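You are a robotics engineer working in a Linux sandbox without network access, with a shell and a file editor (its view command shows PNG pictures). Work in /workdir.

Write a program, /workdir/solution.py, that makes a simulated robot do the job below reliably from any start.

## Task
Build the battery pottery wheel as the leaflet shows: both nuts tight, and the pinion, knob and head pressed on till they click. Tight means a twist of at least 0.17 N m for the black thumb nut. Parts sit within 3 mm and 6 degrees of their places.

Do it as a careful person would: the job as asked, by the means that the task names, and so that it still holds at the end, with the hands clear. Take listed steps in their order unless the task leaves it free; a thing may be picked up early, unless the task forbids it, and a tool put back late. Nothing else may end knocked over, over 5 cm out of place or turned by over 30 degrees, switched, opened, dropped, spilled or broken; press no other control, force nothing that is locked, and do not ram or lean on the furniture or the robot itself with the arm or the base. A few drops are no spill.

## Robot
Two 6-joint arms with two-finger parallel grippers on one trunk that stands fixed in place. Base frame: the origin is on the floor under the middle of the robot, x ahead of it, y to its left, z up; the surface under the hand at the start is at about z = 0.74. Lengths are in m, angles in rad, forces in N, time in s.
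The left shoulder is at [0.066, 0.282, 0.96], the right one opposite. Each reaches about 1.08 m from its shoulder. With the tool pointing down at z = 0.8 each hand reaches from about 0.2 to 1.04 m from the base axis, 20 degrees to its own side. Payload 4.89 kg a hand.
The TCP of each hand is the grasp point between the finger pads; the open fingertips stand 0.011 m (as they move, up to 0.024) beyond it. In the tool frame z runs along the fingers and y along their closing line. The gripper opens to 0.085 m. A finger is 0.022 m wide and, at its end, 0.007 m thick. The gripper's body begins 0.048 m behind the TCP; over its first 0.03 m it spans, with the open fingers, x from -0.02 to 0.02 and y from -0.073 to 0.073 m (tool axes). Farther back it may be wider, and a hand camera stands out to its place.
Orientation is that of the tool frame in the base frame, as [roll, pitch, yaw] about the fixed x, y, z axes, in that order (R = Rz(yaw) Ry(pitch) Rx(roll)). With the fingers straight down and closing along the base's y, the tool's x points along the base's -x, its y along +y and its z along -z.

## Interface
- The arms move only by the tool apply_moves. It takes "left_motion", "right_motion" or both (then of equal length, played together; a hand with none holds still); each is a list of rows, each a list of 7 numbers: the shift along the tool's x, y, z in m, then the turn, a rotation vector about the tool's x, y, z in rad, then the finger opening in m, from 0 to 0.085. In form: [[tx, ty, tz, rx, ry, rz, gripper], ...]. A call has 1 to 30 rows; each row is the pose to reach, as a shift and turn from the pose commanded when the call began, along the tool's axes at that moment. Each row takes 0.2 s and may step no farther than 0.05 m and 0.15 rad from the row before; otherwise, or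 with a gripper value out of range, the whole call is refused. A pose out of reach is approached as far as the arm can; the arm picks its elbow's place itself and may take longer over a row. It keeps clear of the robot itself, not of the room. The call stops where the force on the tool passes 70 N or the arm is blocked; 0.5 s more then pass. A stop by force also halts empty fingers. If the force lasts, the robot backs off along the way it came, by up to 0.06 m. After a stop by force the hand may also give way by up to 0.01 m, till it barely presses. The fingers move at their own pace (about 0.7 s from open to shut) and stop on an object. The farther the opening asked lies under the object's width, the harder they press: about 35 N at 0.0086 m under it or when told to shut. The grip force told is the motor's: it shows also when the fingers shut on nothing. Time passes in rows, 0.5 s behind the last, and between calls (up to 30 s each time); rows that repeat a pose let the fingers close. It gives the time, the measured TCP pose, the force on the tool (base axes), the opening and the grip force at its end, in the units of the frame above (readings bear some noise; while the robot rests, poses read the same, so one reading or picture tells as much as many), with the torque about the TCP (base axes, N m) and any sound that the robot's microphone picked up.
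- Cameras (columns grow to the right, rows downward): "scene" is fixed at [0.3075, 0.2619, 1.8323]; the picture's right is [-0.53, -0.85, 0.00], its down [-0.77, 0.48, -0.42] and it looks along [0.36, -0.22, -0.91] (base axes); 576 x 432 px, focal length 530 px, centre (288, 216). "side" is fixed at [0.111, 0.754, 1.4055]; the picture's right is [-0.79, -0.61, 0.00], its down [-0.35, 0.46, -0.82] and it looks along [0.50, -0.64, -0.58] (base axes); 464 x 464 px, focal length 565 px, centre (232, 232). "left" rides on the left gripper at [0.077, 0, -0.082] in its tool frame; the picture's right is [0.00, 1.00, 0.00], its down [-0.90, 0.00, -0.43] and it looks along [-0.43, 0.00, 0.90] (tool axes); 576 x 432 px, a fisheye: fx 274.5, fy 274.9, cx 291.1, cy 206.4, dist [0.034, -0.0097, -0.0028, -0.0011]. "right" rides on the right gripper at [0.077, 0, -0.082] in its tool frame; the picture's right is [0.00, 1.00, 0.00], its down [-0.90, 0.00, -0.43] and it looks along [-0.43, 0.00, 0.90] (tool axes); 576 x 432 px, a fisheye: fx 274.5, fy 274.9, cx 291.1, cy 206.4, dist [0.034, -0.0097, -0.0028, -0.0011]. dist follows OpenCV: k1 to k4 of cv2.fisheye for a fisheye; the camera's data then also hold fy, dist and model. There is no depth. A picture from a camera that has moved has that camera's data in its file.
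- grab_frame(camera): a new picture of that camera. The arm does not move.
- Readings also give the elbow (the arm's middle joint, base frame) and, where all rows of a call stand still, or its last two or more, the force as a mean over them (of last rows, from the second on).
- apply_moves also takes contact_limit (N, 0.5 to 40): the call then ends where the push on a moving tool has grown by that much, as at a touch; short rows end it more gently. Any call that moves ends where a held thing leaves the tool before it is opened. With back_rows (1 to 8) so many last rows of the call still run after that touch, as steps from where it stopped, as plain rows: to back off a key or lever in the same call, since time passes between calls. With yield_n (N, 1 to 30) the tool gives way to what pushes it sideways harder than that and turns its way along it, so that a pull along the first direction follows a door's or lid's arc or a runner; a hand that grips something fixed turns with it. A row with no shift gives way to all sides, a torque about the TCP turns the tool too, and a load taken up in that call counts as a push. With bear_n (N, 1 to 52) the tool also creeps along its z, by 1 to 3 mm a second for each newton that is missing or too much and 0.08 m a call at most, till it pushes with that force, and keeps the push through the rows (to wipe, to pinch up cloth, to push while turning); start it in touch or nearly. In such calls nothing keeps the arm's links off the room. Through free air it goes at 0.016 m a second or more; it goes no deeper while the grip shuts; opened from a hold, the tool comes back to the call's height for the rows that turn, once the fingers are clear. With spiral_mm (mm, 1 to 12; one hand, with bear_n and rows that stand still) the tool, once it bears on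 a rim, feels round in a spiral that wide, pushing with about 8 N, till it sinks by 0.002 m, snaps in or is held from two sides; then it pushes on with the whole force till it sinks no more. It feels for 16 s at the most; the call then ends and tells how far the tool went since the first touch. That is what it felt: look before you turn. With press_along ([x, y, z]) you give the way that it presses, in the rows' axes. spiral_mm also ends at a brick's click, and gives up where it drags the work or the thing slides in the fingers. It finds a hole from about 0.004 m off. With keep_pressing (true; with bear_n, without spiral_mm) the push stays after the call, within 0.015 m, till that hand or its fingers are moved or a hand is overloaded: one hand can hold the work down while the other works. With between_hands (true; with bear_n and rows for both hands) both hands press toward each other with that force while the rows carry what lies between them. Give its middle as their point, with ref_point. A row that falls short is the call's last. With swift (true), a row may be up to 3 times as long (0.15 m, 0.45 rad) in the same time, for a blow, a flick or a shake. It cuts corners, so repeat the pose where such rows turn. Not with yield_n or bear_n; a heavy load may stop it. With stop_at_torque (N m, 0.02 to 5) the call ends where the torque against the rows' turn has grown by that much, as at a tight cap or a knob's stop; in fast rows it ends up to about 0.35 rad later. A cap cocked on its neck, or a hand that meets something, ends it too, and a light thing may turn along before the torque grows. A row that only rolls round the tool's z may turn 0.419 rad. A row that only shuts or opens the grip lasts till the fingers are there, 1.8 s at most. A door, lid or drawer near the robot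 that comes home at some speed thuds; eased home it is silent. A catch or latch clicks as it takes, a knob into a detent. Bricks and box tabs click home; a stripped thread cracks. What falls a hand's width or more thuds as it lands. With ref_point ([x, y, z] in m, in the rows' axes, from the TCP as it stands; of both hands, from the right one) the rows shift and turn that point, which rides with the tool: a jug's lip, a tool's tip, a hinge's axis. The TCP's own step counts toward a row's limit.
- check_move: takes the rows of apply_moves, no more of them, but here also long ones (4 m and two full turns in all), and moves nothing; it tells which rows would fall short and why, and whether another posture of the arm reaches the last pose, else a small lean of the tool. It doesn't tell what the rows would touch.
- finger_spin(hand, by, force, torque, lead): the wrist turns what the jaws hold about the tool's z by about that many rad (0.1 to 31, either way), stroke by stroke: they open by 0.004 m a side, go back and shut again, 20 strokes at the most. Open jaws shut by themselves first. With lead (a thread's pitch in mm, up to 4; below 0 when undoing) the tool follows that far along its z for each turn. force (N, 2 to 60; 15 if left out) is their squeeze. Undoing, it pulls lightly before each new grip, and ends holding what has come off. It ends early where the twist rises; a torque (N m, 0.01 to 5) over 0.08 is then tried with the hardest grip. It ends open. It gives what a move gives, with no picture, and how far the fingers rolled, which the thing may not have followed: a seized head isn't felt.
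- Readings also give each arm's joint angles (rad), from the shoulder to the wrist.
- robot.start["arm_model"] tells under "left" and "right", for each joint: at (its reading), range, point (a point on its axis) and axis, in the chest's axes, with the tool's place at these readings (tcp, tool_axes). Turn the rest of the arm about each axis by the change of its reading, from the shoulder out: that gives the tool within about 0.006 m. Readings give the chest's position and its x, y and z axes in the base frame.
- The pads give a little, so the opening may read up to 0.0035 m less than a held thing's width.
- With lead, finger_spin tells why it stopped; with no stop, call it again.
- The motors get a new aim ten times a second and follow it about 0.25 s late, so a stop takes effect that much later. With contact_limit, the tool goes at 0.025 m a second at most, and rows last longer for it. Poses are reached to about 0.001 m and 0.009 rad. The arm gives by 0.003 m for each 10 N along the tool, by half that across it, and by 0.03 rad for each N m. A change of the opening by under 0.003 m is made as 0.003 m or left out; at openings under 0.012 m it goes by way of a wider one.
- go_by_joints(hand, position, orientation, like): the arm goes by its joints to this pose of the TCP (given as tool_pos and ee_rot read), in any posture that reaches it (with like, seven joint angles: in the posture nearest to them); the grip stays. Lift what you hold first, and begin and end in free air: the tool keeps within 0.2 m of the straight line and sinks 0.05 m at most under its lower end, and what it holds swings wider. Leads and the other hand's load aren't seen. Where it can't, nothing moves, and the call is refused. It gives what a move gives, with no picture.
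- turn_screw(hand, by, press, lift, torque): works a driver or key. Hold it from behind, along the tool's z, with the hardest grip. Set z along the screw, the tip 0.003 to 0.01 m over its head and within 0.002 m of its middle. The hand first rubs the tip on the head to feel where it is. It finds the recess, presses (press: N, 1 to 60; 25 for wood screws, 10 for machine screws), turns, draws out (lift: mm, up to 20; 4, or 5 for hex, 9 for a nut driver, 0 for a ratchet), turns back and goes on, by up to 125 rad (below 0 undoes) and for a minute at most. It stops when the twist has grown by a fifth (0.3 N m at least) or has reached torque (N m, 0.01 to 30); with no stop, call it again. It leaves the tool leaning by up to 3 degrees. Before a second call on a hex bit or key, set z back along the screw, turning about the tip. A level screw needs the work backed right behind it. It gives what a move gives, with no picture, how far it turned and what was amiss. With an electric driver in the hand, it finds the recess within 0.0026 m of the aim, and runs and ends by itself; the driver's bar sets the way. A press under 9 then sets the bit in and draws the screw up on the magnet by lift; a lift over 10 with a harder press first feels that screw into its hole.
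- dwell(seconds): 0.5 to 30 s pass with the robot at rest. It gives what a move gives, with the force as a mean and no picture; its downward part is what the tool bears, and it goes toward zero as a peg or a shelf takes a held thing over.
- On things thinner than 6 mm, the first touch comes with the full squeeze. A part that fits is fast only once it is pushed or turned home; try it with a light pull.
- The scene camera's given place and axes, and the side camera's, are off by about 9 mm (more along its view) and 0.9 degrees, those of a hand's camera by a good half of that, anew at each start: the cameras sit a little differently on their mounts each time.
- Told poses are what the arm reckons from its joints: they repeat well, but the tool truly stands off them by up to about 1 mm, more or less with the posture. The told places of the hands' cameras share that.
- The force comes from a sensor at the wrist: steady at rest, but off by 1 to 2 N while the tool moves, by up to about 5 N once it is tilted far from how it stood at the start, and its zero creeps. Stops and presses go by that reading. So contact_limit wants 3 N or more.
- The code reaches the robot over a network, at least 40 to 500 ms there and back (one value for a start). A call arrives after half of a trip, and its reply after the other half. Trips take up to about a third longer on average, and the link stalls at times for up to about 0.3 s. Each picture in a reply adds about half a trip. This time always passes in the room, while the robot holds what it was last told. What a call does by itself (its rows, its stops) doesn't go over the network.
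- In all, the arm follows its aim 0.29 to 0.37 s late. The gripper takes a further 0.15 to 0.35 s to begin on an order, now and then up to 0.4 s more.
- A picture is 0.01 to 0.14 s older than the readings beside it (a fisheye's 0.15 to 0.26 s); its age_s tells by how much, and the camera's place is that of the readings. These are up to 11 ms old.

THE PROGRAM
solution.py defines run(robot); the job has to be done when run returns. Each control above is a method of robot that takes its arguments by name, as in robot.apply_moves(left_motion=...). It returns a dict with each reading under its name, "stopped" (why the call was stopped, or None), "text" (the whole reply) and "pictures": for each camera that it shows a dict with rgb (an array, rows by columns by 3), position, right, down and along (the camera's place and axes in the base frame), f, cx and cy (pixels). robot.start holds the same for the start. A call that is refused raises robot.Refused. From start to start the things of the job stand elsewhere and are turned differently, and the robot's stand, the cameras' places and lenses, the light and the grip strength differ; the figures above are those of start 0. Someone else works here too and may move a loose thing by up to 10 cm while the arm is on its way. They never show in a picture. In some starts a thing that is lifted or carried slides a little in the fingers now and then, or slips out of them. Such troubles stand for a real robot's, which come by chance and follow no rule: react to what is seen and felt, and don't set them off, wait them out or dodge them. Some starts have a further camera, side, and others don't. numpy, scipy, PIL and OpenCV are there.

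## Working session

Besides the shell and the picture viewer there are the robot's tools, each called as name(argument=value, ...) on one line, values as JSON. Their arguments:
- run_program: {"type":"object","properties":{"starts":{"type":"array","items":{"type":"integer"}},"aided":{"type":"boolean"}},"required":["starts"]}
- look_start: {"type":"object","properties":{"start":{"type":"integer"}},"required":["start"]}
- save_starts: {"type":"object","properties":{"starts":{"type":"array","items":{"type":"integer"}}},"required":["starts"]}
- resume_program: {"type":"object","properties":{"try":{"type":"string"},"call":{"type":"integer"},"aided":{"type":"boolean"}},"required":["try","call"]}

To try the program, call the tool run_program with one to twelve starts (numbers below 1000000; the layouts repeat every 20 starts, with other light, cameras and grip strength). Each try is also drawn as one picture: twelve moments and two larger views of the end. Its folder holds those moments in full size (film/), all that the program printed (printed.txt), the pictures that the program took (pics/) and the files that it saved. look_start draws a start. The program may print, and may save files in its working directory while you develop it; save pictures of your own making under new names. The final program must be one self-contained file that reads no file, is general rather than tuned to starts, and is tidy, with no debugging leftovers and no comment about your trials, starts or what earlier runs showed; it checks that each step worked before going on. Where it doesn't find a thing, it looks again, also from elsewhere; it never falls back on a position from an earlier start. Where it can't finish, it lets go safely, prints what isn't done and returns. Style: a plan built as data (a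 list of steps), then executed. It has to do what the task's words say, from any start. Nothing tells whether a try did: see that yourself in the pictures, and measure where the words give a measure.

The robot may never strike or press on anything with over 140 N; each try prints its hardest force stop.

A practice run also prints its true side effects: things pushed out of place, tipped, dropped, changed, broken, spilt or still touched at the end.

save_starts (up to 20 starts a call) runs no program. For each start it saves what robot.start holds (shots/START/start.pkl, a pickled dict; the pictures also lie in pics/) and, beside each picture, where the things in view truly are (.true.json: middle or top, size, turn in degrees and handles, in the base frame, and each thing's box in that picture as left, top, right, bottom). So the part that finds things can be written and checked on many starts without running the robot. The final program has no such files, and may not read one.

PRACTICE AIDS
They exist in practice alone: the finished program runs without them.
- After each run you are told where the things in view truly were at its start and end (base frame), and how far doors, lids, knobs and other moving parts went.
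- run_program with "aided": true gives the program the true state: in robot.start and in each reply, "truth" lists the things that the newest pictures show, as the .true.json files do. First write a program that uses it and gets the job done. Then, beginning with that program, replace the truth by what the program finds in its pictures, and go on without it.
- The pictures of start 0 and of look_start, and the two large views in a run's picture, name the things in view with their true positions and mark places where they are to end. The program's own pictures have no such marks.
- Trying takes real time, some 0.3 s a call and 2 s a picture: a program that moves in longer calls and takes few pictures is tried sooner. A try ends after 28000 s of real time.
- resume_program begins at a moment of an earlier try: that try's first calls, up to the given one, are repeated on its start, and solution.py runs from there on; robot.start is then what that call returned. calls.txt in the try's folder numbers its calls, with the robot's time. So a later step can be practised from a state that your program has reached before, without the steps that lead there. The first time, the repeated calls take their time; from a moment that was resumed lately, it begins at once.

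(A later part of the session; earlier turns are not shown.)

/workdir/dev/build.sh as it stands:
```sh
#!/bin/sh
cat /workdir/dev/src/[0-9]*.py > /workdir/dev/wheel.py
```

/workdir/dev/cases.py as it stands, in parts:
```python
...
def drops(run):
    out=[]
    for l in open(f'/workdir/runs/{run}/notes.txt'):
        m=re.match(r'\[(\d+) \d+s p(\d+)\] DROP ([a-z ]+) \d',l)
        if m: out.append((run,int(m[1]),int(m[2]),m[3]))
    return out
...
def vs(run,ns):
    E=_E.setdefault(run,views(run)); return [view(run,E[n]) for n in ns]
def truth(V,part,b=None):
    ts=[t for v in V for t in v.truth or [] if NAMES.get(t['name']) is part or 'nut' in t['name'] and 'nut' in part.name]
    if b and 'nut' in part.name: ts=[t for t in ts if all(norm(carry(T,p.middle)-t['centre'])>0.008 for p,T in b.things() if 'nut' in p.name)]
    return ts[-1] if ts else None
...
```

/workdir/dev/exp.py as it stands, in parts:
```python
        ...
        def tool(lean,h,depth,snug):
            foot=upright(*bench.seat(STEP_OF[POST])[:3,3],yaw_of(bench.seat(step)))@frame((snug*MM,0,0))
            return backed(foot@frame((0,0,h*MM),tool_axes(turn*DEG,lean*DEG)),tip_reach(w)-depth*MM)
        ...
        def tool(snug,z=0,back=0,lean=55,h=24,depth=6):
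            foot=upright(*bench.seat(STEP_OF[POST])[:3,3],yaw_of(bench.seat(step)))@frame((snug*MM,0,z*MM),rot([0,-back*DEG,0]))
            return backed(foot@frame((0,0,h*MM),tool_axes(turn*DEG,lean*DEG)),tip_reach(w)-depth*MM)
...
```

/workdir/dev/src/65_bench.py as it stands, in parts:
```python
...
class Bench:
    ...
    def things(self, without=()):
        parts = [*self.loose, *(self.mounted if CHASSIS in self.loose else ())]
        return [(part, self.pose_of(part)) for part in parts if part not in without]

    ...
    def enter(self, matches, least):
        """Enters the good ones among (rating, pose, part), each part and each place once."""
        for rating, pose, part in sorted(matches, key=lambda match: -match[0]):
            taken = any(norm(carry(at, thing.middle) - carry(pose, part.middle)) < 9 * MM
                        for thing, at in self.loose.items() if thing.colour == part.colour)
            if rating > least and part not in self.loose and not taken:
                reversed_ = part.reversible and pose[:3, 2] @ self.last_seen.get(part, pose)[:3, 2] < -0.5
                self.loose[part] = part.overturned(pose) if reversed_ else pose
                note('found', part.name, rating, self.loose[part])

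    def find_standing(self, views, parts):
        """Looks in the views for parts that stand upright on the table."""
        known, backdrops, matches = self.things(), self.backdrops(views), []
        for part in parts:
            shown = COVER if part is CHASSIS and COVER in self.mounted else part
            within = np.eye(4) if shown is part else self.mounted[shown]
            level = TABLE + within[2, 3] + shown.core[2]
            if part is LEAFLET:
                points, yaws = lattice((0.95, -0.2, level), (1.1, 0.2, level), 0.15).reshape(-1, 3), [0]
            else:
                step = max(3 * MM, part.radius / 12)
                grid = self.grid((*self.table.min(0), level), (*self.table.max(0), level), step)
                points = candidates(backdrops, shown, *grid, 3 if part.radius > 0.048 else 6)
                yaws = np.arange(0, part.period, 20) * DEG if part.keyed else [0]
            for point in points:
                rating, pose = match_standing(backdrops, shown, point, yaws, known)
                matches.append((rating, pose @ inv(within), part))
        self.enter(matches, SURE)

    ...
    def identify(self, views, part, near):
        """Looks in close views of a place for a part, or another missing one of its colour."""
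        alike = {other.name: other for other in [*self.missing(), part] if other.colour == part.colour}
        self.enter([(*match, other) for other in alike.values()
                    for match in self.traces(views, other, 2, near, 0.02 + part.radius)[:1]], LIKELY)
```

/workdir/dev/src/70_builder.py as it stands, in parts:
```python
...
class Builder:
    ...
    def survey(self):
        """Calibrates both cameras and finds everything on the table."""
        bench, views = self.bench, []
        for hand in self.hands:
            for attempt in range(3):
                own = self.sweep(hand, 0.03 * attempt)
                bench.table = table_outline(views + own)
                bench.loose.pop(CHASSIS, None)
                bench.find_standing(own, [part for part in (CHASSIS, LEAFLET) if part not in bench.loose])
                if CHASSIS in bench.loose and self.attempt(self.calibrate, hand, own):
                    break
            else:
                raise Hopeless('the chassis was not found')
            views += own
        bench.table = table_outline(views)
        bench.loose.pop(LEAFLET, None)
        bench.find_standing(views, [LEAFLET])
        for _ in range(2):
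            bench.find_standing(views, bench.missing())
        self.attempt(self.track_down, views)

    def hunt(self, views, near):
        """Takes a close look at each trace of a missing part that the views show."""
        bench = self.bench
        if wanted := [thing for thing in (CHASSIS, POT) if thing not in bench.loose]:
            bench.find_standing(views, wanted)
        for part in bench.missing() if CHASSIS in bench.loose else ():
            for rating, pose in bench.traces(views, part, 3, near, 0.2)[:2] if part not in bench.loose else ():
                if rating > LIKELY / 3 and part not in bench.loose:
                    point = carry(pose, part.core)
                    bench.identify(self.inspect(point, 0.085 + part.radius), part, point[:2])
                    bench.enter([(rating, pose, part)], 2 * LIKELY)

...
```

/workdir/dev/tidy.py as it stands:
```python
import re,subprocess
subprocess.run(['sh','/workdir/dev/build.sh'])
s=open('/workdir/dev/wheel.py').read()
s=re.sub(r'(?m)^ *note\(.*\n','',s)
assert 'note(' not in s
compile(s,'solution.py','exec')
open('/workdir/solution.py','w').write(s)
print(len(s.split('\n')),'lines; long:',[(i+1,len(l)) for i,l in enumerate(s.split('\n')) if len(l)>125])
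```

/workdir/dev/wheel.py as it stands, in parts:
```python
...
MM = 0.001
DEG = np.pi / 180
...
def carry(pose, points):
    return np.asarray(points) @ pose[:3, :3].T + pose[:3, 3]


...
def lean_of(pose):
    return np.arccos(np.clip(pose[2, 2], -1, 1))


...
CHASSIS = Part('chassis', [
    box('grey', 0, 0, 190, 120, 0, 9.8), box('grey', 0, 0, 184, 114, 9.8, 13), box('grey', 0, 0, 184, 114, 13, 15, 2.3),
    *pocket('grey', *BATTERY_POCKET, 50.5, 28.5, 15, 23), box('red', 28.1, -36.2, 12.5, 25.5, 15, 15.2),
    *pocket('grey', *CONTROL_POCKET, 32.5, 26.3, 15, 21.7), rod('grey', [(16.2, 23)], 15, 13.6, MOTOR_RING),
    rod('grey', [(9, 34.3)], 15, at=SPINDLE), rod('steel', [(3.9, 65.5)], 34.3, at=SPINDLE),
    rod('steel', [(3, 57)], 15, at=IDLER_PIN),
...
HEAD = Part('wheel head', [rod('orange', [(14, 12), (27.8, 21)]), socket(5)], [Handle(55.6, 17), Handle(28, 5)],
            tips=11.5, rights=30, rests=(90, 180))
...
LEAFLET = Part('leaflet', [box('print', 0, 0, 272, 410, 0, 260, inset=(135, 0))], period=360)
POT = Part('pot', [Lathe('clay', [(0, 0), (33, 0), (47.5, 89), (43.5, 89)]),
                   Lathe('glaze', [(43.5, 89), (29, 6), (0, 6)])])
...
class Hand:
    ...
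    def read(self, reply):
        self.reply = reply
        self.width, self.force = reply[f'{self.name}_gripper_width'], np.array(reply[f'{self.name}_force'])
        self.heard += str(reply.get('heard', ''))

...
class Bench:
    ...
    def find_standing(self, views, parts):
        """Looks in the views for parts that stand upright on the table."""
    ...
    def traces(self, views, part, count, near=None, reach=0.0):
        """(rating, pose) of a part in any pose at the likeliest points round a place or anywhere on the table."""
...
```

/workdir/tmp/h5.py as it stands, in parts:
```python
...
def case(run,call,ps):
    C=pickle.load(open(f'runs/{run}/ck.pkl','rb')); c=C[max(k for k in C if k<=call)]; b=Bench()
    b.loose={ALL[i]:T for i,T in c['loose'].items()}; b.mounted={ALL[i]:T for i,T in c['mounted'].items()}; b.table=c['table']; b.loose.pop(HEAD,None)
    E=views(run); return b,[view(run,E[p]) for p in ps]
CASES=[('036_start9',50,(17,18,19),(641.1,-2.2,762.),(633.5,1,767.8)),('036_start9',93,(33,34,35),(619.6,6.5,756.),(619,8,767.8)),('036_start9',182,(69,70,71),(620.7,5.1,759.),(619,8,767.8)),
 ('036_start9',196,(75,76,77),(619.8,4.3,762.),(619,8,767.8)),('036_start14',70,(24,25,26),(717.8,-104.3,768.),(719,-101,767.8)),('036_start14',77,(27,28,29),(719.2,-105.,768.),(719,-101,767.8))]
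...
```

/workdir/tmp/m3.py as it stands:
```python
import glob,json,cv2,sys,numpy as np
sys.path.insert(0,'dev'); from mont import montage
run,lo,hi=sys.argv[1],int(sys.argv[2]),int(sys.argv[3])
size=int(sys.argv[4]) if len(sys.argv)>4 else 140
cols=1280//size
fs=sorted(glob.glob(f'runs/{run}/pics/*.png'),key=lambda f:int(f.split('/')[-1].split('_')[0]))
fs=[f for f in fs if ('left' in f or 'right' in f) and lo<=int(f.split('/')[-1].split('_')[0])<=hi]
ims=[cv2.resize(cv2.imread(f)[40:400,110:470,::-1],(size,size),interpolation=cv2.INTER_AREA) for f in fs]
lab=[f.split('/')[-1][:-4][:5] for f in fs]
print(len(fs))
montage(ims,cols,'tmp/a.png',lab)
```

```bash
cd /workdir && cat > tmp/p4.py <<'E'
import sys; sys.path.insert(0,'/workdir/tmp')
from h5 import *
from multiprocessing import Pool
def go(a):
    kind,run,call,ps,near=a; b,V=case(run,call,ps); t0=time.process_time(); out=[]
    wheel.note=lambda *a,**k: out.append(' '.join(str(np.round(x,3)) if not isinstance(x,str) and np.ndim(x)<2 else x if isinstance(x,str) else '' for x in a))
    if kind=='pot':
        b.find_standing(V,[POT])
        if POT in b.loose: out.append(str(b.loose[POT][:2,3]))
    m=b.traces(V,HEAD,2,np.array(near),0.048)[:1]
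    return f'{kind} {run} {ps} {out if kind=="pot" else ""} head '+' '.join(f'{r:.3f} {carry(q,HEAD.core)*1000} {lean_of(q)/DEG:.0f}' for r,q in m)+f' {time.process_time()-t0:.0f}s'
J=[('pot','036_start9',117,(44,45,46),(1.1,-.44)),('pot','036_start9',117,(48,49,50),(1.12,-.44)),('pot','036_start9',117,(51,52,53),(1.12,-.44)),('pot','036_start9',117,(58,59,60),(1.12,-.44)),
   ('pot','036_start14',101,(38,39,40),(1.02,-.44)),('pot','036_start14',101,(53,54,55),(1.02,-.44))]+[('edge',r,c,ps,np.array(pt[:2])*MM) for r,c,ps,pt,_ in CASES]
with Pool(2) as P:
    for l in P.imap(go,J): print(l,flush=True)
E
time python tmp/p4.py; python tmp/m3.py 035_start85 20 60 160
```

```text
pot 036_start9 (44, 45, 46) ['found pot 0.286 ', '[ 1.12 -0.44]', 'traces wheel head [1103. -431.  780.] 0.0 [1055. -392.  744.] 0.0'] head 0.000 [1116.56 -437.78  752.87] 0 8s
pot 036_start9 (48, 49, 50) ['found pot 0.283 ', '[ 1.12 -0.44]', 'traces wheel head [1072. -392.  744.] 0.0 [1099. -434.  780.] 0.0'] head 0.000 [1084.04 -366.92  751.01] 2 9s
pot 036_start9 (51, 52, 53) ['found pot 0.245 ', '[ 1.12 -0.44]', 'traces wheel head [1102. -431.  780.] 0.0 [1072. -392.  744.] 0.0'] head 0.000 [1114.71 -444.87  753.6 ] 4 8s
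pot 036_start9 (58, 59, 60) ['found pot 0.246 ', '[ 1.12 -0.44]', 'traces wheel head [1102. -431.  780.] 0.0 [1072. -392.  744.] 0.0'] head 0.000 [1115.56 -437.78  759.65] 0 8s
pot 036_start14 (38, 39, 40) ['found pot 0.163 ', '[ 1.02 -0.44]', 'traces wheel head [ 972. -392.  744.] 0.0 [ 975. -488.  780.] 0.0'] head 0.000 [1018.37 -502.31  767.94] 79 10s
pot 036_start14 (53, 54, 55) ['found pot 0.185 ', '[ 1.02 -0.44]', 'traces wheel head [ 972. -392.  744.] 0.0 [ 978. -488.  780.] 0.0'] head 0.000 [1010.25 -372.15  765.98] 63 10s
edge 036_start9 (17, 18, 19)  head 0.316 [633.89   1.63 767.77] 90 15s
edge 036_start9 (33, 34, 35)  head 0.376 [620.83   7.04 767.8 ] 90 14s
edge 036_start9 (69, 70, 71)  head 0.448 [620.62   7.19 767.79] 90 13s
edge 036_start9 (75, 76, 77)  head 0.395 [620.71   7.09 767.8 ] 90 13s
edge 036_start14 (24, 25, 26)  head 0.504 [ 720.18 -103.29  767.77] 90 9s
edge 036_start14 (27, 28, 29)  head 0.491 [ 720.   -103.14  767.8 ] 90 5s
13
real	1m5.528s
user	2m2.712s
sys	0m0.519s
```

View /workdir/tmp/a.png

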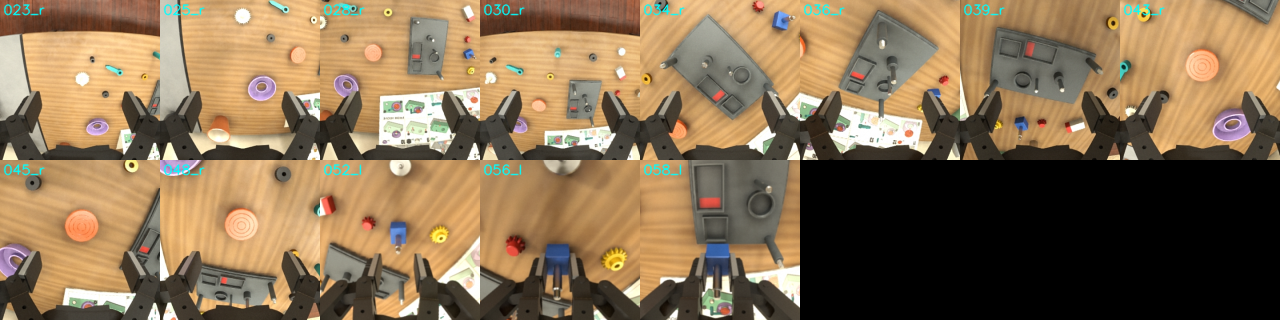

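```bash
cd /workdir && python - <<'E'
def sub(f,a,b):
    p='dev/src/'+f; s=open(p).read(); assert s.count(a)==1,(f,a); open(p,'w').write(s.replace(a,b))
sub('70_builder.py',"""        if wanted := [thing for thing in (CHASSIS, POT) if thing not in bench.loose]:
            bench.find_standing(views, wanted)
""","""        bench.find_standing(views, [CHASSIS, POT])
""")
sub('70_builder.py',"bench.find_standing(own, [part for part in (CHASSIS, LEAFLET) if part not in bench.loose])","bench.find_standing(own, [CHASSIS, LEAFLET])")
sub('65_bench.py','''        """Looks in the views for parts that stand upright on the table."""
        known, backdrops, matches = self.things(), self.backdrops(views), []
''','''        """Looks in the views for those of the parts that are not yet known, standing upright on the table."""
        parts = [part for part in parts if part not in self.loose]
        known, backdrops, matches = self.things(), self.backdrops(views if parts else []), []
''')
sub('65_bench.py',"3 if part.radius > 0.048 else 6)","6 if part is POT or part.radius < 0.04 else 3)")
sub('65_bench.py',"""            taken = any(norm(carry(at, thing.middle) - carry(pose, part.middle)) < 9 * MM
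                        for thing, at in self.loose.items() if thing.colour == part.colour)
""","""            middle = carry(pose, part.middle)
            taken = any(norm(carry(at, thing.middle) - middle) < 9 * MM
                        for thing, at in self.loose.items() if thing.colour == part.colour)
            taken |= POT in self.loose and norm(self.loose[POT][:2, 3] - middle[:2]) < 0.7 * POT.radius
""")
sub('65_bench.py','''or another missing one of its colour."""
''','''or another missing one of its colour."""
        self.find_standing(views, [POT])        # from afar it may pass for a part
''')
E
sh dev/build.sh; diff -r tmp/src_035 dev/src | grep '^[<>]'; cat > tmp/p5.py <<'E'
import sys; sys.path.insert(0,'/workdir/dev'); sys.path.insert(0,'/workdir/tmp')
from cases import *
import multiprocessing as mp
def one(c):
    run,call,pic,name=c; wheel.note=lambda *a,**k:None
    b,part=case(*c); V=vs(run,range(pic+4,pic+7)); t=truth(V,part,b); t0=time.process_time()
    aim=np.mean([v.tool[:2,3] for v in V],0)
    if t and norm(aim-t['centre'][:2])>0.02: return f'{run} {name} skip'
    b.identify(V,part,aim); T=b.loose.get(part)
    return f"{run} p{pic} {name} true t{t and t.get('tilt')} pot {POT in b.loose} "+('NONE' if T is None else f"t{lean_of(T)/DEG:.0f} e{norm(carry(T,part.middle)-t['centre'])*1000 if t else -1:.0f}")+f' {time.process_time()-t0:.0f}s'
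cs=[c for r in sorted(glob.glob('/workdir/runs/018_*')) for c in drops(r.split('/')[-1]) if not any(k in c[3] for k in ('cover','pan','control','guide'))]
print(len(cs))
with mp.Pool(2) as P:
    for s in P.imap(one,cs): print(s,flush=True)
E
time timeout 420 python tmp/p5.py
```

```text
<         points.append(eye + (rays * depth[:, None])[np.isfinite(depth)])
>         points.append(eye + rays[depth < np.inf] * depth[depth < np.inf, None])
>     'clay': ((200, 120, 78), (158, 85, 45), (230, 150, 105)),
>     'glaze': ((160, 140, 112), (205, 180, 148), (240, 225, 205)),
< HEAD = Part('wheel head', [rod('orange', [(8, 13), (27.8, 21)]), socket(5)], [Handle(55.6, 17), Handle(16, 6)],
<             tips=11.5, rights=10, rests=(33, 90, 180))
> HEAD = Part('wheel head', [rod('orange', [(14, 12), (27.8, 21)]), socket(5)], [Handle(55.6, 17), Handle(28, 5)],
>             tips=11.5, rights=30, rests=(90, 180))
> POT = Part('pot', [Lathe('clay', [(0, 0), (33, 0), (47.5, 89), (43.5, 89)]),
>                    Lathe('glaze', [(43.5, 89), (29, 6), (0, 6)])])
> SCENERY = LEAFLET, POT      # things on the table that are only to be kept clear of
<             if part is not LEAFLET:
>             if part not in SCENERY:
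<             self.patches.append((view.eye, rays, cast(others, view.eye, rays)[0], chances))
>             ordinary = np.median(chances, axis=1, keepdims=True) if len(rays) else 0    # the wood is almost orange
>             merits = chances - np.clip(ordinary + 0.15, 0.3, 0.6)
>             self.patches.append((view.eye, rays, cast(others, view.eye, rays)[0], merits))
<         for eye, rays, hidden_beyond, chances in self.patches:
>         for eye, rays, hidden_beyond, merits in self.patches:
<             total += (chances[which[shown], shown] - 0.3).sum()
>             total += merits[which[shown], shown].sum()
<         self.loose = {}         # in the base frame; the chassis and the leaflet are among them
>         self.loose = {}         # in the base frame; the chassis and the scenery are among them
<             if not good or part is LEAFLET or part is CHASSIS and COVER in self.missing():
>             if not good or part in SCENERY or part is CHASSIS and COVER in self.missing():
<             taken = any(norm(carry(at, thing.middle) - carry(pose, part.middle)) < 9 * MM
>             middle = carry(pose, part.middle)
>             taken = any(norm(carry(at, thing.middle) - middle) < 9 * MM
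>             taken |= POT in self.loose and norm(self.loose[POT][:2, 3] - middle[:2]) < 0.7 * POT.radius
<         """Looks in the views for parts that stand upright on the table."""
<         known, backdrops, matches = self.things(), self.backdrops(views), []
>         """Looks in the views for those of the parts that are not yet known, standing upright on the table."""
>         parts = [part for part in parts if part not in self.loose]
>         known, backdrops, matches = self.things(), self.backdrops(views if parts else []), []
<                 points = candidates(backdrops, shown, *grid, 3 if part.radius > 0.04 else 6)
>                 points = candidates(backdrops, shown, *grid, 6 if part is POT or part.radius < 0.04 else 3)
<         distance = cKDTree(self.points([LEAFLET])).query(points, distance_upper_bound=size)[0]
>         distance = cKDTree(self.points(SCENERY)).query(points, distance_upper_bound=size)[0]
>         self.find_standing(views, [POT])        # from afar it may pass for a part
< TRIES = 16
> TRIES = 24
<                 bench.find_standing(own, [part for part in (CHASSIS, LEAFLET) if part not in bench.loose])
>                 bench.find_standing(own, [CHASSIS, LEAFLET])
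<         if CHASSIS not in bench.loose:
<             bench.find_standing(views, [CHASSIS])
>         bench.find_standing(views, [CHASSIS, POT])
<         try:
<             self.free_hands()
<             for hand in self.hands:
<                 self.travel(hand, hand.rest)
<         except (Trouble, self.robot.Refused) as reason:
<             print(f'The hands could not be cleared: {reason}')
>         for _ in range(3):
>             try:
>                 self.free_hands()
>                 for hand in self.hands:
>                     self.travel(hand, hand.rest)
>                 return
>             except (Trouble, self.robot.Refused) as trouble:
>                 reason = trouble
>         print(f'The hands could not be cleared: {reason}')
31
018_start41 p31 battery pack true t90 pot False t90 e1 8s
018_start41 motor skip
018_start41 p73 pinion true t0 pot False t0 e1 15s
018_start41 p87 thrust bearing true t180 pot False t3 e1 7s
018_start41 p102 spacer sleeve true t180 pot False t0 e1 14s
018_start41 spindle gear skip
018_start41 p184 thumb nut true t90 pot False t90 e2 17s
018_start41 thumb nut skip
018_start43 p21 battery pack true t90 pot False t90 e0 11s
018_start43 p49 motor true t90 pot False t90 e1 7s
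018_start43 p75 pinion true t115 pot False t115 e1 12s
018_start43 p104 thrust bearing true t90 pot False t89 e1 8s
018_start43 p130 idler gear true t0 pot False t0 e1 16s
018_start43 p159 thumb nut true t0 pot False t0 e1 19s
018_start43 p174 thumb nut true t180 pot False t1 e1 17s
018_start43 p237 wheel head true tNone pot False t2 e-1 26s
018_start52 p29 battery pack true t180 pot False t0 e0 8s
018_start52 p47 pinion true t180 pot False t175 e2 23s
018_start52 p76 thrust bearing true t0 pot False t3 e1 11s
018_start52 p102 spindle gear true t120 pot False t122 e1 47s
018_start52 p139 thumb nut true t180 pot False t0 e1 5s
018_start52 p220 wheel head true tNone pot False t0 e-1 17s
018_start55 p50 motor true t89 pot False t90 e1 13s
018_start55 p71 pinion true t115 pot False t115 e2 43s
018_start55 p108 thrust bearing true t0 pot False t4 e1 8s
018_start55 p123 spacer sleeve true t90 pot False t90 e1 4s
018_start55 spindle gear skip
018_start55 p170 speed knob true t0 pot False t0 e1 8s
018_start55 p183 thumb nut true t0 pot False t0 e1 13s
018_start55 thumb nut skip
018_start55 p244 wheel head true tNone pot False t1 e-1 33s
real	3m45.153s
user	6m51.835s
sys	0m1.132s
```

```bash
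cd /workdir && python dev/tidy.py && python -m pyflakes solution.py 2>/dev/null; python -W error -c "import solution" && awk 'length>120' solution.py | wc -l; grep -n -E "note\(|open\(|pickle|/workdir|print\(" solution.py; wc -l solution.py; cp solution.py tmp/solution_037.py; rm -rf tmp/src_037; cp -r dev/src tmp/src_037
```

```text
1961 lines; long: []
0
1946:        print(f'The hands could not be cleared: {reason}')
1957:        print(f'Stopped: {reason}. Not put in: {", ".join(left)}.')
1959:        print('The pottery wheel is built.')
1960 solution.py
```

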